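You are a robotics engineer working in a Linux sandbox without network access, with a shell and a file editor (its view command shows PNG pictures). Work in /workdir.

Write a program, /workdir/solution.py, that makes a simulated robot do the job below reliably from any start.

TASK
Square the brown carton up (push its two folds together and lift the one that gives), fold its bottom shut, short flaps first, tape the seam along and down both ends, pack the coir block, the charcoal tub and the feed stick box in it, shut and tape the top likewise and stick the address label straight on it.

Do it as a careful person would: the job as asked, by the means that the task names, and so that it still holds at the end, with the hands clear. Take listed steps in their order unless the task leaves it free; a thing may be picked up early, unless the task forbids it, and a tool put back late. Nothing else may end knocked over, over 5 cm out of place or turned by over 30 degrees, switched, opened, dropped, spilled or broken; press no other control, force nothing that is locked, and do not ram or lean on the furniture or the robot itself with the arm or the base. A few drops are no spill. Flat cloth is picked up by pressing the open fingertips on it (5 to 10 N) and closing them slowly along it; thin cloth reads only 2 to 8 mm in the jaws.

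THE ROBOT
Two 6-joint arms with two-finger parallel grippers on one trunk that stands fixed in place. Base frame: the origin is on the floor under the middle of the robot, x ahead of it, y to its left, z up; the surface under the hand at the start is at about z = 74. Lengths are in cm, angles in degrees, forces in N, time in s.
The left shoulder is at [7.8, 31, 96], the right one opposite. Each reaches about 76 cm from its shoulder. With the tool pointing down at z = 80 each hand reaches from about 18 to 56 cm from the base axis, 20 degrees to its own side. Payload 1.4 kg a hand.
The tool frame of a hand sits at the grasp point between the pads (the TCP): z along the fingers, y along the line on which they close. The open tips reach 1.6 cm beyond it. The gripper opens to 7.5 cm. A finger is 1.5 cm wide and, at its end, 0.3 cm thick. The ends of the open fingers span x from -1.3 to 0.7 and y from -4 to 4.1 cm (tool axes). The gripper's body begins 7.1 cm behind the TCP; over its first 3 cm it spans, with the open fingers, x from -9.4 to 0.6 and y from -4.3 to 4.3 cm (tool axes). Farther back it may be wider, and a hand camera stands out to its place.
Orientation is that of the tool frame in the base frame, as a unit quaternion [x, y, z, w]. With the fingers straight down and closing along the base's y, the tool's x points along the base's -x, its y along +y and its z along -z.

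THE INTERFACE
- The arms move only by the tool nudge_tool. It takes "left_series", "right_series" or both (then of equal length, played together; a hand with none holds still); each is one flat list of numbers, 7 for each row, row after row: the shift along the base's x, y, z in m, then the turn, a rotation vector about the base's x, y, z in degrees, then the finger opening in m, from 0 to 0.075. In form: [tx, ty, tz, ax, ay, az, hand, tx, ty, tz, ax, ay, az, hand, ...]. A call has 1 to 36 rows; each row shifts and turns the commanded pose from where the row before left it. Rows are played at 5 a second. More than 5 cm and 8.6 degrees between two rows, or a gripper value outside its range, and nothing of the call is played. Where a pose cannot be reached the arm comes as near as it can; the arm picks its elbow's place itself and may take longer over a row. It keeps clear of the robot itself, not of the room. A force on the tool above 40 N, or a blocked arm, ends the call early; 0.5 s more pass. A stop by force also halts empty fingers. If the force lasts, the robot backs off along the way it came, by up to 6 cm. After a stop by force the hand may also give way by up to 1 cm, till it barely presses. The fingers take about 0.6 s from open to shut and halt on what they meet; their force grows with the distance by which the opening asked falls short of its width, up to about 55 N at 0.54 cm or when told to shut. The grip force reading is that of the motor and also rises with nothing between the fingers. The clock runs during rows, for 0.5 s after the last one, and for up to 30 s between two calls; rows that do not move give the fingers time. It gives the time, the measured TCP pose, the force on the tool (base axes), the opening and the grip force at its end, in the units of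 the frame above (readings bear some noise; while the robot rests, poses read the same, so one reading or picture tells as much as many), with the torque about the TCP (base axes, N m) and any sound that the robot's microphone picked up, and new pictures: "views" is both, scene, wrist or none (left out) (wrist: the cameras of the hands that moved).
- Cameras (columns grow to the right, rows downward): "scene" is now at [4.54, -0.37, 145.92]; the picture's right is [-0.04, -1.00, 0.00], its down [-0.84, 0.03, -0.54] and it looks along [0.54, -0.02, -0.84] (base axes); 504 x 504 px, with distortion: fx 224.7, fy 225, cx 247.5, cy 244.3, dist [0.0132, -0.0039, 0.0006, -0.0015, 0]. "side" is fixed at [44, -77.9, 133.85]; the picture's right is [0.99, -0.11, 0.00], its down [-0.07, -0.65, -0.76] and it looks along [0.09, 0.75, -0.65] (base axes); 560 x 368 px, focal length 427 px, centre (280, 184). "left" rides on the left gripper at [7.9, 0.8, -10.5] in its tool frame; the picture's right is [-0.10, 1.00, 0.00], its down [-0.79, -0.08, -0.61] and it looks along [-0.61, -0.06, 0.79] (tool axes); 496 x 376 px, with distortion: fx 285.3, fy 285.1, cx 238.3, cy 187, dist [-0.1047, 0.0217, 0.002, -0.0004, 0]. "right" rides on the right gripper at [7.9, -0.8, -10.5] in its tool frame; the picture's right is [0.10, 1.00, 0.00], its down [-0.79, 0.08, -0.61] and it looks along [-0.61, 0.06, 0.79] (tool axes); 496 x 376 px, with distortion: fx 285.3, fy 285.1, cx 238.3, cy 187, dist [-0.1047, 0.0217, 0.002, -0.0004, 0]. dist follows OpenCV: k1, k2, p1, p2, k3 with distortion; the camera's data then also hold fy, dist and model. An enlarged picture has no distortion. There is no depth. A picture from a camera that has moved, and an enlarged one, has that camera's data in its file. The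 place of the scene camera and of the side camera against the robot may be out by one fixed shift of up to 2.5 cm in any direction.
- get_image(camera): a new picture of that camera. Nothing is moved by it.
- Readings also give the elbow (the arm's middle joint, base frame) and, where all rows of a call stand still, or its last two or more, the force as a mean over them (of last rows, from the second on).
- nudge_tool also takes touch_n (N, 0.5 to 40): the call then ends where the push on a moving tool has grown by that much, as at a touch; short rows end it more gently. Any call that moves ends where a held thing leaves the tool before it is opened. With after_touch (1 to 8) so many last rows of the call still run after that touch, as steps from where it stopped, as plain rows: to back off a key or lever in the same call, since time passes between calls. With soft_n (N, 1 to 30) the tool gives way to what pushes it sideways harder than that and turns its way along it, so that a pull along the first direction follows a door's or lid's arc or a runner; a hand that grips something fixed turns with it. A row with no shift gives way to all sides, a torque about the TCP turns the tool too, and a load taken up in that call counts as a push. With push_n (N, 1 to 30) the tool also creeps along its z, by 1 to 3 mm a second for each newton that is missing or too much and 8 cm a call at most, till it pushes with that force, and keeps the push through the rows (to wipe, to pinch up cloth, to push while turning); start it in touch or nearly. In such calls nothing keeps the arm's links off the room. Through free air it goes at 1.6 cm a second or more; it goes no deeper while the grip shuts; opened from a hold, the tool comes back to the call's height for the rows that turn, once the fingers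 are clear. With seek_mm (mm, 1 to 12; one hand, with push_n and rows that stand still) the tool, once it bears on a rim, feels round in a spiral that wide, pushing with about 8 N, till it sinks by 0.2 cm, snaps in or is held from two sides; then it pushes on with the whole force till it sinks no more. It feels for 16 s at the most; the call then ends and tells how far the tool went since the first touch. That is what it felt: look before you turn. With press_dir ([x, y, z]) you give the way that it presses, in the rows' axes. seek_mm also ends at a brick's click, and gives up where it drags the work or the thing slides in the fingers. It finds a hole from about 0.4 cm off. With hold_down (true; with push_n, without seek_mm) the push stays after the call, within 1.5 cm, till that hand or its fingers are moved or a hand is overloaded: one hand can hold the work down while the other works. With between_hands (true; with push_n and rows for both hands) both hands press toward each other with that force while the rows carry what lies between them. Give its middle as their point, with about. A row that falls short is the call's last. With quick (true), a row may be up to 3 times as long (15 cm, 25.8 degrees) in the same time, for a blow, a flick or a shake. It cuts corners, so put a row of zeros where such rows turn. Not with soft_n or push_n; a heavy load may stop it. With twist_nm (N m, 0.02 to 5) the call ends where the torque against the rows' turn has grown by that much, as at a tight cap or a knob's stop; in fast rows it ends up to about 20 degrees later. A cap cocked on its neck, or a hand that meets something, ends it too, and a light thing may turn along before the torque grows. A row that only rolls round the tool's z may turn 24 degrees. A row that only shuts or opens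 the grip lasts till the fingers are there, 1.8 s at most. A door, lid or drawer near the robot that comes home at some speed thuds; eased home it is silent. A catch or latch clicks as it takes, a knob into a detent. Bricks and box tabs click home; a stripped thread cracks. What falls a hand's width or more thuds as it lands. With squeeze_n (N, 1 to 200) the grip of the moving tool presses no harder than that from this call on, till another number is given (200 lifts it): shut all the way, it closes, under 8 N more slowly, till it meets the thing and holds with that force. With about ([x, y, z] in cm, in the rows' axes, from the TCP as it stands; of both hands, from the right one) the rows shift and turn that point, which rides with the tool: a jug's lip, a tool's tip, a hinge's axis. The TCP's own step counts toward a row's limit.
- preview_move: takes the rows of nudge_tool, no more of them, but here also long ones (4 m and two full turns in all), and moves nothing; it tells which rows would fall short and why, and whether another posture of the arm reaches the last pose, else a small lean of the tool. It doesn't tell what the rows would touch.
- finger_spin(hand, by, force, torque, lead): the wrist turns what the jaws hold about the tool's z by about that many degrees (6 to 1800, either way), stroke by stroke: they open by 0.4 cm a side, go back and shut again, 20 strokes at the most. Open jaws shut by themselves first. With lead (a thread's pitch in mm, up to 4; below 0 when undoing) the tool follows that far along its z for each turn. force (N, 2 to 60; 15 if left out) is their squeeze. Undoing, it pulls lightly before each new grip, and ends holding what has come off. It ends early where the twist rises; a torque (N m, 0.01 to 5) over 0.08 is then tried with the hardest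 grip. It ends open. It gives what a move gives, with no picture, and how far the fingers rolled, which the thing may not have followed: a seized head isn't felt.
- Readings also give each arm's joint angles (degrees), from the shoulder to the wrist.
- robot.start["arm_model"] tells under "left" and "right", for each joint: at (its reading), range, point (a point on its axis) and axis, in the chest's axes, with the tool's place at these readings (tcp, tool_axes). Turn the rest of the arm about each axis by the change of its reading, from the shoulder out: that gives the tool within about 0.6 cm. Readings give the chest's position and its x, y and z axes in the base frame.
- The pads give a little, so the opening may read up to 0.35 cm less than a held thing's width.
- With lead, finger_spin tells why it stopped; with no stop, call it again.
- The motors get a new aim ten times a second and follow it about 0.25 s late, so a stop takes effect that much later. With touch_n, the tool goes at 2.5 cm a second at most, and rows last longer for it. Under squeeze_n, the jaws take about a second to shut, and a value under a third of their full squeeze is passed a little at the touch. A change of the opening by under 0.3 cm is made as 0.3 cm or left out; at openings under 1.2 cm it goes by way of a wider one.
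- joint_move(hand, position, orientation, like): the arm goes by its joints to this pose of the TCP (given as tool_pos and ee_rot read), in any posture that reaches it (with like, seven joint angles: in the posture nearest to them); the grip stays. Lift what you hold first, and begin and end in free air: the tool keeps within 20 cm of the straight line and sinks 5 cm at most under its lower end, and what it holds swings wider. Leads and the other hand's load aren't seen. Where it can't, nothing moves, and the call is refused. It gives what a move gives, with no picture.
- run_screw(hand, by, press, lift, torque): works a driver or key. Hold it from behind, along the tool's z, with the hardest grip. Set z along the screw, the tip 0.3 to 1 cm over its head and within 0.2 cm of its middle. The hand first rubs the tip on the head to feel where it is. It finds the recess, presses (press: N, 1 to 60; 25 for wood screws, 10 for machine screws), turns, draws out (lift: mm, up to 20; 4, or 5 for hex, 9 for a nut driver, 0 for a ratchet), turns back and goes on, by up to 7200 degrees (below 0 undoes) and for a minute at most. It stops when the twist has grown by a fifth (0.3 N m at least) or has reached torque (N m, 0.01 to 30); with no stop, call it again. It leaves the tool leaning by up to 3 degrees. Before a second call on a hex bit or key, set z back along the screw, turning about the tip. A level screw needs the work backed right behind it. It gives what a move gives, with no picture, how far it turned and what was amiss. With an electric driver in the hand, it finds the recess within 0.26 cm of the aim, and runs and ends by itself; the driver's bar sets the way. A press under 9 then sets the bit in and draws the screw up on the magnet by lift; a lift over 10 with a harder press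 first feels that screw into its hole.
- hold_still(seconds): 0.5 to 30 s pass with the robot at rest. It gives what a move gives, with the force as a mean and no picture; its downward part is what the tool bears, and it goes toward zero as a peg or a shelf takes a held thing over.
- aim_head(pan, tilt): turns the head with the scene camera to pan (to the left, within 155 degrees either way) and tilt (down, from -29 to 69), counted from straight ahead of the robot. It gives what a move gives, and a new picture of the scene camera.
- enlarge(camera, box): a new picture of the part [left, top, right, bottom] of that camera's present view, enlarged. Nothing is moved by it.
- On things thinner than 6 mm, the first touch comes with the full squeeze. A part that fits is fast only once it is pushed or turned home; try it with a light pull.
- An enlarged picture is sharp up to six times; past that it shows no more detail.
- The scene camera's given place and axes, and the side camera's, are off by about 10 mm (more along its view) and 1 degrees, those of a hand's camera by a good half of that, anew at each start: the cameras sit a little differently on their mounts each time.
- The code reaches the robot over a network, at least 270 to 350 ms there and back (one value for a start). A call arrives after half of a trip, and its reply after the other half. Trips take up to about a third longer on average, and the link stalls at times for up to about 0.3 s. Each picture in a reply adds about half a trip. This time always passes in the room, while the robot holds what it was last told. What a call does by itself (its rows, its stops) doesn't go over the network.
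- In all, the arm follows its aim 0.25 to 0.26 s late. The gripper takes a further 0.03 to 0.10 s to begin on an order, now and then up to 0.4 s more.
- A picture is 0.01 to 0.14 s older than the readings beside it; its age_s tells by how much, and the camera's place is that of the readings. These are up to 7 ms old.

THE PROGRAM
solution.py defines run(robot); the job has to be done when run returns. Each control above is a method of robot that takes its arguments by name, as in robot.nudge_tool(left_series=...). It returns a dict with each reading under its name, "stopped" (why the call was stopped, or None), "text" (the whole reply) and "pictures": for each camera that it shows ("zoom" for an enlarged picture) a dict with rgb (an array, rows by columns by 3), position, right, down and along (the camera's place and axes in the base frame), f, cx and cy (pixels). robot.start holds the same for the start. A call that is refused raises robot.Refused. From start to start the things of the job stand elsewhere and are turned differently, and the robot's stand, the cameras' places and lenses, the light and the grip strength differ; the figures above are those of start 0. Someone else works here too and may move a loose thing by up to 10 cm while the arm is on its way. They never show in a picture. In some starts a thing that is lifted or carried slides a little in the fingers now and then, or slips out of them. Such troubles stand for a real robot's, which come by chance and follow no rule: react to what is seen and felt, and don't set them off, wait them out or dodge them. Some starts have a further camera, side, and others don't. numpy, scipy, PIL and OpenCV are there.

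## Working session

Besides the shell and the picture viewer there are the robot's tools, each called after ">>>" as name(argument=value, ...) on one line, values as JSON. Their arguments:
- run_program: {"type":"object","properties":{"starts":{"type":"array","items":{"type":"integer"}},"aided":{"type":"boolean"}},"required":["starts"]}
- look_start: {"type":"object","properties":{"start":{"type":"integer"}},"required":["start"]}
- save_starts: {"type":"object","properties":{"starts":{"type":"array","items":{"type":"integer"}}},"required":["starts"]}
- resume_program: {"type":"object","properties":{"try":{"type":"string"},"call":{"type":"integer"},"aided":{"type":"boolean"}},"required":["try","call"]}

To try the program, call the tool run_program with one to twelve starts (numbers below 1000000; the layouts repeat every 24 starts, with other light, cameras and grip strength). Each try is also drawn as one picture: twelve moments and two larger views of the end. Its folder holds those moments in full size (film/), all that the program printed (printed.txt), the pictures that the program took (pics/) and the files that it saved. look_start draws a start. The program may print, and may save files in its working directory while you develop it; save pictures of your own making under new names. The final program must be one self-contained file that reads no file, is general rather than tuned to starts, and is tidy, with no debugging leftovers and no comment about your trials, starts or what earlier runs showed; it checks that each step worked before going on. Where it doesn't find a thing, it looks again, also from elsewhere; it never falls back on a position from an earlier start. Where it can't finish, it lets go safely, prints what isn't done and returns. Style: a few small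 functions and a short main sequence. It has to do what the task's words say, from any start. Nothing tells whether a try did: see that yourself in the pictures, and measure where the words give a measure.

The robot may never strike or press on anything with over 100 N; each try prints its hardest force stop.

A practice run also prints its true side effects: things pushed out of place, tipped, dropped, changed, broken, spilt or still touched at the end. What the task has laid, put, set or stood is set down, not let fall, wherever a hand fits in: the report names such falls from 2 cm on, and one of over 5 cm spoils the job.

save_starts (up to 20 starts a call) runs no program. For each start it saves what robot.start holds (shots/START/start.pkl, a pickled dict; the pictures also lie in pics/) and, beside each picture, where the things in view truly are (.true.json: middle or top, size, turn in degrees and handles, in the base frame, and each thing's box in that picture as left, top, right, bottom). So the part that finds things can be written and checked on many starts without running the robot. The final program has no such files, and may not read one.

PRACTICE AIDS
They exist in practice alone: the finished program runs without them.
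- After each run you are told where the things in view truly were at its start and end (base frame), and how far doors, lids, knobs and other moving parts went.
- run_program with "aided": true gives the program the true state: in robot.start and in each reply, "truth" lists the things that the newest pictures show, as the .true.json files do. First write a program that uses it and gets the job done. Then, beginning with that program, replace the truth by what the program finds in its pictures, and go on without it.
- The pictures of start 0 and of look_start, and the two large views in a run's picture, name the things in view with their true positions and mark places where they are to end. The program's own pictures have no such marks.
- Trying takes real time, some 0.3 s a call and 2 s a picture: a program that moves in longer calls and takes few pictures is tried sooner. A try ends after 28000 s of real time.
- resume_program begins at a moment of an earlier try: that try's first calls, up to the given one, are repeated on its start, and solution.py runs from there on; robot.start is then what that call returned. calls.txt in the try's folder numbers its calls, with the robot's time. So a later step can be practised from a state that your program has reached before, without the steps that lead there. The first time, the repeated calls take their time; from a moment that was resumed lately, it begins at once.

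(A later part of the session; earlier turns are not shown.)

>>> resume_program(try="040_start0", call=90, aided=true)

```text
start 0: the program ran to its end; ended at 309 s after 41 calls; force stops 0; side effects: swap carton left bottom is still touched; picture: runs/042_start0/film.png
truly, at the start (base frame, cm): coir block middle [48.6, 3.6, 75.8], turned 7.0 degrees; brown carton inside top [40.8, -13.5, 81.8], turned -93.0 degrees; charcoal tub middle [68.4, -2.0, 76.8], turned -6.0 degrees; feed stick box middle [50.8, 15.9, 75.5], turned -97.0 degrees; address label middle [62.9, 12.0, 81.5], turned -83.0 degrees; brown carton back bottom flap middle [35.5, -28.2, 75.1], turned to 0.0 degrees (shut 90.0, open 0.0); brown carton front bottom flap middle [36.3, -13.2, 74.2], turned to 0.0 degrees (shut 90.0, open 0.0); brown carton right bottom flap middle [35.7, -31.7, 74.4], turned to -0.0 degrees (shut 90.0, open 0.0); brown carton left bottom flap middle [36.9, -9.7, 74.8], turned to 0.0 degrees (shut 90.0, open 0.0); brown carton back wall middle [44.4, -28.7, 75.1], turned to 178.0 degrees (shut 90.0, open 0.0); brown carton right wall middle [44.1, -32.2, 74.4], turned to 2.0 degrees (shut 90.0, open 0.0); brown carton left wall middle [45.4, -10.2, 74.8], turned to 2.0 degrees (shut 90.0, open 0.0); brown carton back top flap middle [53.2, -29.2, 75.1], turned to 0.0 degrees (shut 90.0, open 0.0); brown carton front top flap middle [54.1, -14.2, 74.2], turned to 0.0 degrees (shut 90.0, open 0.0); brown carton left top flap middle [53.9, -10.7, 74.8], turned to 0.0 degrees (shut 90.0, open 0.0); green tape gun middle [46.9, -49.0, 76.9], turned 5.0 degrees
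truly, at the end (base frame, cm): brown carton middle [30.8, -11.6, 86.6], turned -78.0 degrees; coir block middle [48.8, 4.1, 75.8], turned 3.0 degrees; brown carton inside top [38.3, -10.1, 91.1], turned -78.0 degrees; charcoal tub middle [68.4, -2.0, 76.8], turned -6.0 degrees; feed stick box middle [50.8, 15.9, 75.5], turned -97.0 degrees; address label middle [62.9, 12.0, 81.5], turned -83.0 degrees; brown carton right bottom flap middle [40.2, -18.6, 93.9], turned to 47.2 degrees (shut 90.0, open 0.0); brown carton left bottom flap middle [36.7, -2.7, 93.2], turned to 59.7 degrees (shut 90.0, open 0.0); brown carton front bottom flap middle [30.7, -11.7, 95.5], turned to -1.4 degrees (shut 90.0, open 0.0); brown carton right wall middle [40.7, -21.3, 86.7], turned to 87.3 degrees (shut 90.0, open 0.0); brown carton back bottom flap middle [46.4, -9.1, 95.5], turned to -6.5 degrees (shut 90.0, open 0.0); brown carton left wall middle [36.1, 0.6, 86.6], turned to 87.3 degrees (shut 90.0, open 0.0); brown carton back wall middle [46.0, -9.2, 86.7], turned to 92.7 degrees (shut 90.0, open 0.0); brown carton right top flap middle [40.7, -21.4, 78.2], turned to -0.0 degrees (shut 90.0, open 0.0); brown carton left top flap middle [36.1, 0.6, 78.2], turned to 0.0 degrees (shut 90.0, open 0.0); brown carton front top flap middle [30.8, -11.6, 77.8], turned to 0.1 degrees (shut 90.0, open 0.0)
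truly, parts that move: brown carton back bottom flap turns from 90 (shut) to 0 (open) degrees: 0 at the start, -8.8 to 0 on the way, -6.5 at the end; brown carton front bottom flap turns from 90 (shut) to 0 (open) degrees: 0 at the start, -6.1 to 0 on the way, -1.4 at the end; brown carton right bottom flap turns from 90 (shut) to 0 (open) degrees: -0 at the start, -0.5 to 88.8 on the way, 47.2 at the end; brown carton left bottom flap turns from 90 (shut) to 0 (open) degrees: 0 at the start, 0 to 106.9 on the way, 59.7 at the end; brown carton back wall turns from 90 (shut) to 0 (open) degrees: 178 at the start, 92.6 to 178 on the way, 92.7 at the end; brown carton right wall turns from 90 (shut) to 0 (open) degrees: 2 at the start, 2 to 87.4 on the way, 87.3 at the end; brown carton left wall turns from 90 (shut) to 0 (open) degrees: 2 at the start, 2 to 87.4 on the way, 87.3 at the end; brown carton back top flap turns from 90 (shut) to 0 (open) degrees: 0 at the start, 0 to 1.2 on the way, 1 at the end
('right', 45, -1, 0, -20) [1.68 2.59 2.21 2.21] 0.6s
   top carton [ 30.22 -13.37  86.69] u [-0.  0. -1.] v [-0.14  0.99  0.  ] ang 84.2 bb=-5 fb=-2 lb=44 bt=1 ft=1 err 0.07
   free carton [ 30.11 -13.41  86.64] u [-0.  0. -1.] v [-0.15  0.99  0.  ] ang 83.6 bb=-5 fb=-2 lb=20 bt=1 ft=1 err 0.07
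('right', 45, 1, 2, 20) [1.46 2.59 2.21 2.21] 0.4s
   top carton [ 30.19 -13.42  86.67] u [ 0. -0. -1.] v [-0.16  0.99 -0.  ] ang 83.4 bb=-5 fb=-2 lb=20 rb=44 bt=1 ft=1 err 0.09
   free carton [ 30.27 -13.33  86.62] u [ 0.  0. -1.] v [-0.16  0.99  0.  ] ang 83.1 bb=-5 fb=-1 lb=20 rb=20 bt=1 ft=1 err 0.08
-- pre done, call 110, t 272
left (45, 1, 0) [1.05 1.41 1.98 2.52] 0.1s
right (30, -1, 0) [1.7  1.77 2.22 2.53] 0.1s
     F [-1.1  1.1 -0.6] [ 1.8 -1.   0.6]
   45 carton [ 30.31 -13.41  86.61] u [ 0.  0. -1.] v [-0.16  0.99  0.  ] ang 82.6 bb=-5 fb=-3 lb=41 rb=42 bt=1 ft=1 err 0.07
     F [-2.7  4.4  2.7] [ 2.7 -3.9  2.4] [-0.32  0.23 -0.07] [ 0.07 -0.29 -0.15]
   60 carton [ 30.37 -13.43  86.61] u [ 0. -0. -1.] v [-0.16  0.99 -0.  ] ang 82.8 bb=-7 fb=-6 lb=54 rb=56 bt=1 ft=1 err 0.10
     F [-2.9  7.4  5.2] [ 2.6 -4.8  2.8] [-0.3   0.29  0.14] [ 0.07 -0.38 -0.02]
   80 carton [ 30.52 -13.52  86.6 ] u [ 0.  0. -1.] v [-0.13  0.99  0.  ] ang 85.7 bb=-9 fb=-6 lb=71 rb=76 bt=1 ft=1 err 0.09
     F [1.  6.2 7.6] [-0.3 -7.3  7.7] [0.19 0.31 0.5 ] [-0.15 -0.34  0.15]
   100 carton [ 30.61 -13.98  86.61] u [-0. -0. -1.] v [-0.16  0.99  0.  ] ang 87.4 bb=-6 fb=-2 lb=92 rb=89 bt=1 err 0.14
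     F [ 0.8 -1.3  3.6] [-0.4 -2.6  1.4] [ 0.03 -0.57  0.58] [ 0.   -0.1   0.09]
   120 carton [ 30.5  -12.47  86.59] u [ 0.  0. -1.] v [-0.16  0.99  0.  ] ang 87.3 bb=-6 fb=-1 lb=107 rb=79 bt=1 err 0.16
     F [-0.6 -0.6  3.5] [ 2.4 -2.4  0.9] [-0.1  -0.65  0.54] [-0.07  0.03 -0.02]
   back carton [ 30.49 -12.53  86.61] u [-0.  0. -1.] v [-0.16  0.99  0.  ] ang 87.3 bb=-6 fb=-1 lb=77 rb=67 bt=1 err 0.12
   free carton [ 30.69 -11.64  86.61] u [-0.  0. -1.] v [-0.2   0.98  0.  ] ang 87.3 bb=-6 fb=-1 lb=60 rb=47 bt=1 err 0.13
-- shorts done, call 130, t 305
```

```bash
cd /workdir && ls -la . src tmp runs
```

```text
.:
total 100
drwxr-xr-x  8 agent agent  4096 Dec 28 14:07 .
drwxr-xr-x 22 root  root   4096 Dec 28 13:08 ..
-rwxr-xr-x  1 agent agent  1499 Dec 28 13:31 b.py
-rwxr-xr-x  1 agent agent  1021 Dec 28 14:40 m
drwxr-xr-x  2 agent agent  4096 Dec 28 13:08 pics
drwxr-xr-x 45 agent agent  4096 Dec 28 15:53 runs
drwxr-xr-x 26 agent agent  4096 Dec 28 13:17 shots
-rw-r--r--  1 agent agent 50442 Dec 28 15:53 solution.py
drwxr-xr-x  2 agent agent  4096 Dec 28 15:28 src
drwxr-xr-x  3 agent agent  4096 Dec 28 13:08 start0
drwxr-xr-x  3 agent agent  4096 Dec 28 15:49 tmp

runs:
total 180
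drwxr-xr-x 45 agent agent 4096 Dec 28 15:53 .
drwxr-xr-x  8 agent agent 4096 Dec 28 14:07 ..
drwxr-xr-x  4 agent agent 4096 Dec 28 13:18 003_start0
drwxr-xr-x  4 agent agent 4096 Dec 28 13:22 004_start0
drwxr-xr-x  4 agent agent 4096 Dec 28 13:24 005_start1
drwxr-xr-x  4 agent agent 4096 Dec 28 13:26 006_start1
drwxr-xr-x  4 agent agent 4096 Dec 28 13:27 007_start1
drwxr-xr-x  4 agent agent 4096 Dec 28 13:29 008_start1
drwxr-xr-x  4 agent agent 4096 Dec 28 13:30 009_start1
drwxr-xr-x  4 agent agent 4096 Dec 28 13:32 010_start1
drwxr-xr-x  4 agent agent 4096 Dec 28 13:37 011_start1
drwxr-xr-x  4 agent agent 4096 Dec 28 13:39 012_start1
drwxr-xr-x  4 agent agent 4096 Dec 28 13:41 013_start1
drwxr-xr-x  4 agent agent 4096 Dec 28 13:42 014_start1
drwxr-xr-x  4 agent agent 4096 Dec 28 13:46 015_start1
drwxr-xr-x  4 agent agent 4096 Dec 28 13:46 015_start15
drwxr-xr-x  4 agent agent 4096 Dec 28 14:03 016_start1
drwxr-xr-x  4 agent agent 4096 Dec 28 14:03 016_start15
drwxr-xr-x  4 agent agent 4096 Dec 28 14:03 016_start21
drwxr-xr-x  4 agent agent 4096 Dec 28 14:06 017_start0
drwxr-xr-x  4 agent agent 4096 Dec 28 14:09 018_start0
drwxr-xr-x  4 agent agent 4096 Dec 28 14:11 019_start0
drwxr-xr-x  4 agent agent 4096 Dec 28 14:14 020_start0
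drwxr-xr-x  4 agent agent 4096 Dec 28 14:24 021_start0
drwxr-xr-x  4 agent agent 4096 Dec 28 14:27 022_start0
drwxr-xr-x  4 agent agent 4096 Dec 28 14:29 023_start0
drwxr-xr-x  4 agent agent 4096 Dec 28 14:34 024_start0
drwxr-xr-x  4 agent agent 4096 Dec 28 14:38 025_start0
drwxr-xr-x  3 agent agent 4096 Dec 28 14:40 026_start0
drwxr-xr-x  4 agent agent 4096 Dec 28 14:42 027_start0
drwxr-xr-x  4 agent agent 4096 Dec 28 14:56 028_start0
drwxr-xr-x  4 agent agent 4096 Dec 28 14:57 029_start0
drwxr-xr-x  4 agent agent 4096 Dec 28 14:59 030_start0
drwxr-xr-x  4 agent agent 4096 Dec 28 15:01 031_start0
drwxr-xr-x  4 agent agent 4096 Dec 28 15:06 032_start0
drwxr-xr-x  4 agent agent 4096 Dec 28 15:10 033_start0
drwxr-xr-x  4 agent agent 4096 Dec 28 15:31 034_start0
drwxr-xr-x  4 agent agent 4096 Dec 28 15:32 035_start0
drwxr-xr-x  4 agent agent 4096 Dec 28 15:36 036_start0
drwxr-xr-x  4 agent agent 4096 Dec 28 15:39 037_start0
drwxr-xr-x  4 agent agent 4096 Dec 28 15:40 038_start0
drwxr-xr-x  4 agent agent 4096 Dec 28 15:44 039_start0
drwxr-xr-x  4 agent agent 4096 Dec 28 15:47 040_start0
drwxr-xr-x  4 agent agent 4096 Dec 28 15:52 041_start0
drwxr-xr-x  4 agent agent 4096 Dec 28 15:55 042_start0

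src:
total 84
drwxr-xr-x 2 agent agent 4096 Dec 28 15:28 .
drwxr-xr-x 8 agent agent 4096 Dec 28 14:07 ..
-rw-r--r-- 1 agent agent 6539 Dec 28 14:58 a_geo.py
-rw-r--r-- 1 agent agent 5957 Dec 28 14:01 b_view.py
-rw-r--r-- 1 agent agent 4908 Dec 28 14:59 c_rig.py
-rw-r--r-- 1 agent agent 1851 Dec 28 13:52 cam.py
-rw-r--r-- 1 agent agent 5393 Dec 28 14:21 d_cal.py
-rw-r--r-- 1 agent agent 5637 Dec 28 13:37 dev0.py
-rw-r--r-- 1 agent agent 6906 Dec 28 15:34 dev1.py
-rw-r--r-- 1 agent agent 7306 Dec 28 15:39 e_plan.py
-rw-r--r-- 1 agent agent 3503 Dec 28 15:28 f_carton.py
-rw-r--r-- 1 agent agent 1345 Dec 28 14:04 harness.py
-rw-r--r-- 1 agent agent 3153 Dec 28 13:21 kin.py
-rw-r--r-- 1 agent agent 1663 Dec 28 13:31 rec.py

tmp:
total 4956
drwxr-xr-x 3 agent agent    4096 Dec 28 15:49 .
drwxr-xr-x 8 agent agent    4096 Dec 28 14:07 ..
-rw-r--r-- 1 agent agent 1785739 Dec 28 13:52 015_start1.png
-rw-r--r-- 1 agent agent 1857212 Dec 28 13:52 015_start15.png
-rw-r--r-- 1 agent agent  786976 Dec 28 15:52 a.png
-rw-r--r-- 1 agent agent  477445 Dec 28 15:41 b.png
-rw-r--r-- 1 agent agent   68998 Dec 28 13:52 cal.pkl
-rw-r--r-- 1 agent agent    3285 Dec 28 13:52 cal.py
-rw-r--r-- 1 agent agent    1711 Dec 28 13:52 cal2.py
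-rw-r--r-- 1 agent agent    1502 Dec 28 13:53 cal3.py
-rw-r--r-- 1 agent agent    2262 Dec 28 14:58 dry.py
-rw-r--r-- 1 agent agent    8499 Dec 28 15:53 e.py
-rw-r--r-- 1 agent agent    3660 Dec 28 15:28 e_square.py
-rw-r--r-- 1 agent agent    5154 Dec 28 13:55 feat.pkl
-rw-r--r-- 1 agent agent     522 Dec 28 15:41 film.py
-rw-r--r-- 1 agent agent     902 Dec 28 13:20 geo.py
-rwxr-xr-x 1 agent agent     254 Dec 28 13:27 last.sh
-rw-r--r-- 1 agent agent    1040 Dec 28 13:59 lay.py
-rw-r--r-- 1 agent agent     338 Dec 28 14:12 ld.py
-rw-r--r-- 1 agent agent     510 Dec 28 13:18 mont.py
drwxr-xr-x 2 agent agent    4096 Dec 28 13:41 o
-rw-r--r-- 1 agent agent     820 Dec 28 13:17 sum.py
-rw-r--r-- 1 agent agent     476 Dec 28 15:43 t.py
-rw-r--r-- 1 agent agent    1653 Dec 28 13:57 t2.py
```

```bash
cd /workdir && cat src/a_geo.py src/c_rig.py src/e_plan.py src/f_carton.py
```

```text
import copy
import cv2
import numpy as np
from scipy.ndimage import map_coordinates
from scipy.optimize import least_squares
from scipy.spatial.transform import Rotation

X, Y, Z = np.eye(3)
SIDE = {"left": 1.0, "right": -1.0}
TABLE = 74.0
OPEN, SHUT = 7.5, 0.0


class Failed(Exception):
    """A step did not work and could not be put right."""


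# ---------------------------------------------------------------- geometry

def vec(*values):
    return np.array(values, float)


def norm(v):
    return float(np.linalg.norm(v))


def unit(v):
    return np.asarray(v, float) / norm(v)


def from_rotvec(degrees):
    return cv2.Rodrigues(np.radians(np.asarray(degrees, float)))[0]


def rotvec(matrix):
    return Rotation.from_matrix(matrix).as_rotvec(degrees=True)


def rot(axis, degrees):
    return from_rotvec(unit(axis) * degrees)


def sin(degrees):
    return np.sin(np.radians(degrees))


def cos(degrees):
    return np.cos(np.radians(degrees))


def heading(degrees):
    return vec(cos(degrees), sin(degrees), 0)


def bearing(v):
    return float(np.degrees(np.arctan2(v[1], v[0])))


def wrap(degrees, period=360.0):
    return (degrees + period / 2) % period - period / 2


def cross(a, b):
    return vec(a[1] * b[2] - a[2] * b[1], a[2] * b[0] - a[0] * b[2], a[0] * b[1] - a[1] * b[0])


def tool_axes(along, camera_side):
    """Tool frame with its fingers along one direction and its camera towards another."""
    z = unit(along)
    x = unit(camera_side - z * np.dot(camera_side, z))
    return np.column_stack([x, cross(z, x), z])


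class Pose:
    """A place and axes. pose @ other chains two poses, pose @ points carries points into the room."""

    def __init__(self, pos=(0, 0, 0), axes=np.eye(3)):
        self.pos, self.axes = np.array(pos, float), np.array(axes, float)

    def __matmul__(self, other):
        if isinstance(other, Pose):
            return Pose(self @ other.pos, self.axes @ other.axes)
        return self.pos + np.asarray(other, float) @ self.axes.T

    def __add__(self, shift):
        return Pose(self.pos + shift, self.axes)

    def __sub__(self, shift):
        return Pose(self.pos - shift, self.axes)

    def inverse(self):
        return Pose(-self.pos @ self.axes, self.axes.T)

    def turned(self, matrix, about):
        return Pose(about + matrix @ (self.pos - about), matrix @ self.axes)

    def towards(self, other, part):
        turn = from_rotvec(rotvec(other.axes @ self.axes.T) * part)
        return Pose(self.pos + (other.pos - self.pos) * part, turn @ self.axes)

    def gap(self, other):
        return norm(other.pos - self.pos), norm(rotvec(other.axes @ self.axes.T))


def placed(point, axes, at):
    """The pose with these axes that puts its own point `at` on `point`."""
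    return Pose(point - axes @ at, axes)


def level(x, y, yaw, z=TABLE):
    return Pose((x, y, z), rot(Z, yaw))


# ---------------------------------------------------------------- arm kinematics

JOINT_LOW = vec(-148, -88, 2, -88, -88, -118)
JOINT_HIGH = vec(148, 118, 175, 88, 88, 118)
STIFFNESS = vec(160, 260, 170, 16, 16, 10.5)  # N m per radian
WRIST_TO_TCP = vec(4.4, 0, 16.63)
UPPER, FORE, FORE_BEND, WRIST = 26.4, 25.22, 13.76, 7.4
TIP = vec(0.2, 0, 1.6)
DOWN = tool_axes(-Z, -X)


def arm_base(hand):
    return vec(6, 30 * SIDE[hand], 96)


def arm_links(hand, q):
    """Shoulder, elbow, wrist joint, wrist centre and the tool pose for joint angles."""
    out, side = heading(q[0]), heading(q[0] + 90)
    upper, fore, last = (out * sin(a) + Z * cos(a) for a in (q[1], q[1] + q[2] - FORE_BEND, sum(q[1:4])))
    shoulder = arm_base(hand) + 2 * out
    elbow = shoulder + UPPER * upper
    joint = elbow + FORE * fore
    centre = joint + WRIST * last
    axes = np.column_stack([cross(side, last), side, last]) @ rot(X, q[4]) @ rot(Z, q[5])
    return shoulder, elbow, joint, centre, Pose(centre + axes @ WRIST_TO_TCP, axes)


def tool_pose(hand, q):
    return arm_links(hand, q)[4]


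def joints_for(hand, pose):
    """Elbow-up joint angles for a tool pose, and how many degrees they keep from their limits."""
    centre = pose @ -WRIST_TO_TCP - arm_base(hand)
    out, side = heading(bearing(centre)), heading(bearing(centre) + 90)
    z = pose.axes[:, 2]
    swing = -np.degrees(np.arcsin(np.clip(z @ side, -1, 1)))
    pitch = wrap(np.degrees(np.arctan2(z @ out, z[2])) - 135) + 135
    last = out * sin(pitch) + Z * cos(pitch)
    unrolled = np.column_stack([cross(side, last), side, last]) @ rot(X, swing)
    roll = bearing(pose.axes[:, 0] @ unrolled)
    joint = centre - WRIST * last - 2 * out
    reach = norm(joint)
    bend = np.arccos(np.clip((reach ** 2 - UPPER ** 2 - FORE ** 2) / (2 * UPPER * FORE), -1, 1))
    lift = np.degrees(np.arctan2(joint @ out, joint[2])
                      - np.arctan2(FORE * np.sin(bend), UPPER + FORE * np.cos(bend)))
    elbow = np.degrees(bend) + FORE_BEND
    q = vec(bearing(centre), lift, elbow, pitch - lift - elbow, swing, roll)
    return q, min((q - JOINT_LOW).min(), (JOINT_HIGH - q).min(), 4 * (UPPER + FORE - 0.5 - reach))


class Arm:
    """Converts between the poses that an arm's motors read and where its hand truly is."""

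    def __init__(self, hand):
        self.hand = hand
        self.mount = np.zeros(3)
        self.set_errors(np.zeros(15))

    def set_errors(self, errors):
        self.errors, self.offsets = errors, errors[:6]
        self.base = Pose(errors[6:9]) @ Pose().turned(from_rotvec(errors[9:12]), arm_base(self.hand))
        self.camera_turn = from_rotvec(errors[12:15])

    def pose_at(self, q):
        return self.base @ tool_pose(self.hand, q + self.offsets)

    def joints(self, pose):
        q, margin = joints_for(self.hand, self.base.inverse() @ pose)
        q = q - self.offsets
        return q, min(margin, (q - JOINT_LOW).min(), (JOINT_HIGH - q).min())

    def true(self, reading):
        return self.pose_at(joints_for(self.hand, reading)[0])

    def reading(self, pose):
        return tool_pose(self.hand, self.joints(pose)[0])

    def pressing(self, pose, force, at=TIP):
        """The pose to aim at so that the soft joints hold the tool at `pose`, its point `at` pushing with force."""
        q = self.joints(pose)[0]
        levers = np.array([self.pose_at(q + step) @ at - self.pose_at(q) @ at for step in 0.01 * np.eye(6)])
        return self.pose_at(q + np.degrees(np.degrees(levers @ force) / STIFFNESS))

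    def camera(self, q, nominal):
        return self.pose_at(q) @ Pose(nominal.pos + self.mount, self.camera_turn @ nominal.axes)


# ---------------------------------------------------------------- the robot

def hand_camera(hand):
    s = SIDE[hand]
    along, down = vec(-0.61, -0.06 * s, 0.79), vec(-0.79, -0.08 * s, -0.61)
    return Pose((7.9, 0.8 * s, -10.5), tool_axes(along, cross(down, along)))


class Rig:
    """The robot, moved and read in true room coordinates."""

    def __init__(self, robot):
        self.robot, self.state = robot, robot.start
        self.arms = {hand: Arm(hand) for hand in SIDE}
        self.sent = {hand: self.read(hand) for hand in SIDE}
        self.grip = {hand: OPEN for hand in SIDE}
        self.head = Pose()

    def read(self, hand, state=None):
        state = state or self.state
        return Pose(state[hand + "_tool_pos"], Rotation.from_quat(state[hand + "_ee_rot"]).as_matrix())

    def pose(self, hand):
        return self.arms[hand].true(self.read(hand))

    def aim(self, hand):
        return self.arms[hand].true(self.sent[hand])

    def force(self, hand):
        return np.array(self.state[hand + "_wrist_force"])

    def width(self, hand):
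        return self.state[hand + "_gripper_width"]

    def _steps(self, ways, speed):
        """Cuts the hands' ways into rows of equal number."""
        steps = {hand: [] for hand in ways}
        last = {hand: self.aim(hand) for hand in ways}
        for leg in zip(*ways.values()):
            gaps = [last[hand].gap(pose) for hand, pose in zip(ways, leg)]
            count = int(max(max(length / speed, angle / min(7.0, 4 * speed)) for length, angle in gaps) + 0.999) or 1
            for hand, pose in zip(ways, leg):
                steps[hand] += [last[hand].towards(pose, (k + 1) / count) for k in range(count)]
                last[hand] = pose
        return steps

    def _rows(self, hand, poses):
        rows, last = [], self.sent[hand]
        for pose in poses:
            reading = self.arms[hand].reading(pose)
            rows.append([*(reading.pos - last.pos) / 100, *rotvec(reading.axes @ last.axes.T), self.grip[hand] / 100])
            last = reading
        return [float(value) for row in rows for value in row], last

    def move(self, ways, speed=3.0, grip=None, rest=0, **options):
        """Moves hands along {hand: pose or poses}, speed cm a row; tells whether they went all the way."""
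        ways = {hand: [way] if isinstance(way, Pose) else list(way) for hand, way in ways.items()}
        steps = {hand: poses + poses[-1:] * rest for hand, poses in self._steps(ways, speed).items()}
        if grip is not None:
            self.grip.update({hand: grip for hand in ways})
        for first in range(0, len(next(iter(steps.values()))), 36):
            for hand, poses in steps.items():
                options[hand + "_series"], self.sent[hand] = self._rows(hand, poses[first:first + 36])
            self.state = self.robot.nudge_tool(**options)
            if self.state["stopped"] or "out of reach" in self.state["text"]:
                self.sent.update({hand: self.read(hand) for hand in (SIDE if self.state["stopped"] else ways)})
                return False
        return True

    def set_grip(self, hand, width, **options):
        self.move({hand: self.aim(hand)}, grip=width, rest=1, **options)
        return self.width(hand)

    def joint_way(self, hand, start, goal):
        arm = self.arms[hand]
        a, b = arm.joints(start)[0], arm.joints(goal)[0]
        return [arm.pose_at(a + (b - a) * part) for part in np.linspace(0, 1, int(abs(b - a).max() / 6) + 2)[1:]]

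    def _view(self, camera, reply, name):
        view = View(reply["pictures"][name])
        if camera in SIDE:
            reading = self.read(camera)
            view.q, view.nominal = joints_for(camera, reading)[0], reading.inverse() @ view.camera
        else:
            view.nominal = view.camera
        view.source = camera
        return self.locate(view)

    def locate(self, view):
        """Gives a view its camera's true pose."""
        known = view.source in SIDE
        view.camera = self.arms[view.source].camera(view.q, view.nominal) if known else self.head @ view.nominal
        return view

    def look(self, camera):
        return self._view(camera, self.robot.get_image(camera=camera), camera)

    def zoom(self, points, camera="scene"):
        """An enlarged picture round these points."""
        whole = self._view(camera, self.robot.start, camera)
        if camera in SIDE:
            whole.nominal = hand_camera(camera)
            self.locate(whole)
        pixels = whole.pixels(points)
        low, high = pixels.min(0), pixels.max(0)
        half = whole.size * min(0.5, max(((high - low) / whole.size).max() / 2, 0.06))
        middle = np.clip((low + high) / 2, half, whole.size - half)
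        box = [float(value) for value in (*(middle - half), *(middle + half))]
        return self._view(camera, self.robot.enlarge(camera=camera, box=box), "zoom")



# ---------------------------------------------------------------- keeping clear of things

FINGER = np.array([(x, y, z, r) for xs, y, z, r in (
    ((0.45, -0.15), 0.1, 1.38, 0.22), ((0.35, -0.9), 0.15, 0.5, 0.33), ((0.3, -0.9, -2.1), 0.25, -0.6, 0.4),
    ((0.15, -1.6, -3.3), 0.45, -2, 0.55), ((-0.1, -2.6, -5), 0.8, -3.5, 0.8),
    ((-0.4, -3, -5.5, -8.2), 1.2, -5.2, 1.15)) for x in xs])
PALM = np.array([(x, y, -7.25, 1.15) for x in (-0.2, -3.1, -6, -8.9) for y in (-2.9, 0, 2.9)]
                + [(-4.4, 0, -10.5, 3.1), (-4.4, 0, -13.5, 3.1), (1, 0, -11, 1.6), (4.5, 0, -11.5, 1.6),
                   (8.2, -1.3, -11.8, 2), (8.2, 1.3, -11.8, 2)])
LINK_RADII = vec(4.3, 4.3, 4.3, 4, 4, 4, 4, 5, 4, 4, 4)
STAND = [(Pose((-3, 0, 70)), vec(17, 45, 19.3)), (Pose((0, 0, 120)), vec(5, 5, 32))]


def carried(pose, balls):
    return np.column_stack([pose @ balls[:, :3], balls[:, 3]])


def hand_balls(width):
    finger = FINGER + (0, width / 2, 0, 0)
    return np.vstack([finger, finger * (1, -1, 1, 1), PALM])


def link_balls(arm, q):
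    shoulder, elbow, joint, centre, _ = arm_links(arm.hand, q + arm.offsets)
    points = [centre, (centre + joint) / 2, *np.linspace(joint, elbow, 6), *np.linspace(elbow, shoulder, 6)[1:4]]
    return np.column_stack([arm.base @ points, LINK_RADII])


def ball_gap(these, those):
    apart = np.linalg.norm(these[:, None, :3] - those[None, :, :3], axis=2)
    return (apart - these[:, 3:] - those[:, 3]).min()


class Boxes:
    """Obstacles, each a pose and its half sizes."""

    def __init__(self, boxes):
        self.pos = np.array([pose.pos for pose, _ in boxes])[:, None]
        self.axes = np.array([pose.axes for pose, _ in boxes])
        self.half = np.array([half for _, half in boxes])[:, None]

    def gaps(self, balls):
        out = abs((balls[:, :3] - self.pos) @ self.axes) - self.half
        return (np.linalg.norm(np.maximum(out, 0), axis=2) + np.minimum(out.max(2), 0)).min(0) - balls[:, 3]


def tool_turns(max_tilt=90, step=15, about=-Z):
    """Tool axes that point within max_tilt of a direction, with the camera on every side."""
    frame = tool_axes(about, X if abs(about[0]) < 0.9 else Z)
    return [frame @ rot(heading(side), tilt) @ rot(Z, roll)
            for tilt in np.arange(0, max_tilt + 1, step)
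            for side in np.linspace(0, 360, max(1, round(360 * sin(tilt) / step)), endpoint=False)
            for roll in np.arange(0, 360, 1.5 * step)]


class Space:
    """Knows what stands in the room, rates hand poses by the room they leave and finds ways between them."""

    def __init__(self, rig):
        self.rig, self.stand = rig, Boxes(STAND)
        self.things = {"table": [(Pose((90, 0, TABLE - 20)), vec(80, 120, 20))]}
        self.loads = {hand: np.zeros((0, 4)) for hand in SIDE}

    def boxes(self, without=(), more=()):
        return Boxes([box for name, boxes in self.things.items() if name not in without for box in boxes] + list(more))

    def balls(self, hand, pose=None, width=None, q=None):
        pose = pose or self.rig.aim(hand)
        width = self.rig.width(hand) if width is None else width
        q = self.rig.arms[hand].joints(pose)[0] if q is None else q
        return np.vstack([carried(pose, np.vstack([hand_balls(width), self.loads[hand]])),
                          link_balls(self.rig.arms[hand], q)])

    def other(self, hand):
        return self.balls("left" if hand == "right" else "right")

    def room(self, hand, pose, boxes, width=None, other=None, touch=None):
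        """The least of the pose's margins, in cm; touch = (point, radius) marks the part that is meant to touch."""
        q, margin = self.rig.arms[hand].joints(pose)
        if margin < 0:
            return margin / 5
        balls = self.balls(hand, pose, width, q)
        gaps = boxes.gaps(balls)
        if touch is not None:
            gaps += 3 * np.clip(1.5 - np.linalg.norm(balls[:, :3] - touch[0], axis=1) / touch[1], 0, 1)
        apart = 9 if other is None else ball_gap(balls, other) - 1.5
        return min(margin / 5, gaps.min(), self.stand.gaps(balls[:-2]).min() - 1.5, apart)

    @staticmethod
    def best(options, rooms, what, cost=lambda option: 0, enough=2.0, least=0.2):
        """The option with the most room for its cost; rooms(option) yields its margins one by one."""
        chosen, top = None, -np.inf
        for option in sorted(options, key=cost):
            price, room = cost(option), enough
            if enough - price <= top:
                break
            for margin in rooms(option):
                room = min(room, margin)
                if room < least or room - price <= top:
                    break
            else:
                chosen, top = option, room - price
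        if chosen is None:
            raise Failed("found no way to " + what)
        return chosen

    def way(self, hand, goal, width=None):
        """A free way by the joints from where the hand is to the goal."""
        arm, start, boxes, other = self.rig.arms[hand], self.rig.aim(hand), self.boxes(), self.other(hand)
        room = lambda pose: self.room(hand, pose, boxes, width, other)
        ends = [(pose, room(pose)) for pose in (start, goal)]

        def leg(a, b):
            poses = [arm.pose_at(q) for q in np.linspace(a, b, int(abs(b - a).max() / 4) + 2)[1:]]
            needed = lambda pose: min(1.8, *(at - 0.15 + 0.12 * norm(pose.pos - end.pos) for end, at in ends))
            return poses if all(room(pose) >= needed(pose) for pose in poses[::-1]) else None

        trees = [[(arm.joints(pose)[0], [])] for pose in (start, goal)]
        first, last = trees[0][0][0], trees[1][0][0]
        random, middle = np.random.default_rng(0), first
        for attempt in range(500):
            links = []
            for tree in trees:
                q, path = min(tree, key=lambda node: norm(node[0] - middle))
                links.append(leg(q, middle))
                if links[-1]:
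                    tree.append((middle, path + links[-1]))
            if all(links):
                return trees[0][-1][1] + trees[1][-1][1][-2::-1] + [goal]
            spread = vec(12, 12, 12, 18, 18, 18) * min(0.6 + attempt / 40, 2.5)
            middle = first + (last - first) * random.uniform(-0.1, 1.1) + spread * random.normal(size=6)
            middle = np.clip(middle - (0, 8, 0, 0, 0, 0), JOINT_LOW + 12, JOINT_HIGH - 12)
        raise Failed("found no free way for the %s hand" % hand)

    def travel(self, hand, goal, width=None, speed=4.5, rest=0):
        """Takes the hand to the goal; its opening changes on the way, where there is the most room."""
        before = self.rig.width(hand)
        way = self.way(hand, goal, before if width is None else max(before, width))
        legs = [(way, width, rest)]
        if width is not None and abs(width - before) > 0.5:
            boxes = self.boxes()
            rooms = [min(4, boxes.gaps(self.balls(hand, pose)).min()) for pose in [self.rig.aim(hand)] + way[:-1]]
            split = int(np.argmax(rooms))
            legs = [(way[:split], None, 0), (way[split:], width, rest)]
        for poses, grip, rows in legs:
            if poses and not self.rig.move({hand: poses}, speed=speed, grip=grip, rest=rows):
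                raise Failed("the %s arm was stopped on its way" % hand)

# ---------------------------------------------------------------- the carton

LENGTH, WIDTH, HEIGHT, CARD = 22.0, 15.0, 10.2, 0.3
LONG, SHORT = ("front", "back"), ("left", "right")
BOTTOM, TOP = -1, 1
CUBE = np.array([(x, y, z) for x in (-1, 1) for y in (-1, 1) for z in (-1, 1)])


class Carton:
    """Its own x runs from bottom to top, y from the right wall to the left one, z from the front wall to the back."""

    def __init__(self, pose, angle=2.0, flaps=None):
        self.pose, self.angle = pose, angle
        self.flaps = dict(flaps or {(wall, end): 0.0 for wall in LONG + SHORT for end in (BOTTOM, TOP)})

    def changed(self, pose=None, angle=None, flaps=()):
        return Carton(pose or self.pose, self.angle if angle is None else angle, {**self.flaps, **dict(flaps)})

    def wall(self, name):
        """The middle of a wall's inner face, with x to the top and z outwards."""
        slant = WIDTH / 2 * vec(0, -cos(self.angle), sin(self.angle))
        across = vec(0, sin(self.angle), cos(self.angle))
        middle, out = {"front": (0 * Z, -Z), "back": (2 * slant, Z), "left": (slant + Y * LENGTH / 2, across),
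                       "right": (slant - Y * LENGTH / 2, -across)}[name]
        return self.pose @ Pose(middle + Z * CARD, np.column_stack([X, cross(out, X), out]))

    def flap(self, name, end, angle=None):
        """The middle of a flap's crease, with x along the flap to its free edge and z outwards."""
        angle = self.flaps[name, end] if angle is None else angle
        crease = HEIGHT / 2 - (0.4 if name in SHORT else 0)
        return self.wall(name) @ Pose(X * end * crease, rot(Z, 90 - 90 * end) @ rot(Y, angle))

    def panels(self):
        panels = {}
        for name, span, depth in [(name, LENGTH, 7.6) for name in LONG] + [(name, WIDTH, 7.5) for name in SHORT]:
            height = HEIGHT / 2 - (0.4 if name in SHORT else 0)
            panels[name] = self.wall(name) @ Pose(Z * CARD / 2), vec(height, span / 2, CARD / 2)
            for end in (BOTTOM, TOP):
                panels[name, end] = (self.flap(name, end) @ Pose((depth / 2, 0, CARD / 2)),
                                     vec(depth / 2, span / 2 - 0.35, CARD / 2))
        return panels

    def boxes(self, without=()):
        return [box for name, box in self.panels().items() if name not in without]

    def fold(self, side):
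        """The left fold, which stays on the table, or the right one, which rises."""
        slant = WIDTH * vec(0, -cos(self.angle), sin(self.angle))
        return self.pose @ (Z * CARD + (Y * LENGTH / 2 if side == "left" else slant - Y * LENGTH / 2))


    def corners(self):
        return np.vstack([pose @ (CUBE * half) for pose, half in self.boxes()])

    def middle(self):
        return (self.wall("front").pos + self.wall("back").pos) / 2

    def moved(self, x, y, yaw, tip, lift=0.0):
        """The carton with its middle over (x, y), tipped away from the robot by `tip` degrees and resting on the table."""
        turned = self.changed(Pose(axes=rot(Z, yaw) @ rot(Y, tip)))
        shift = vec(x, y, TABLE + lift) - vec(*turned.middle()[:2], turned.corners()[:, 2].min())
        return turned.changed(turned.pose + shift)

    def stance(self):
        """Where its middle is, how it is turned and how far it is tipped."""
        yaw = bearing(self.pose.axes[:, 1]) - 90
        up = rot(Z, -yaw) @ self.pose.axes[:, 2]
        return vec(*self.middle()[:2], yaw, wrap(np.degrees(np.arctan2(up[0], up[2])) - 135) + 135)
```

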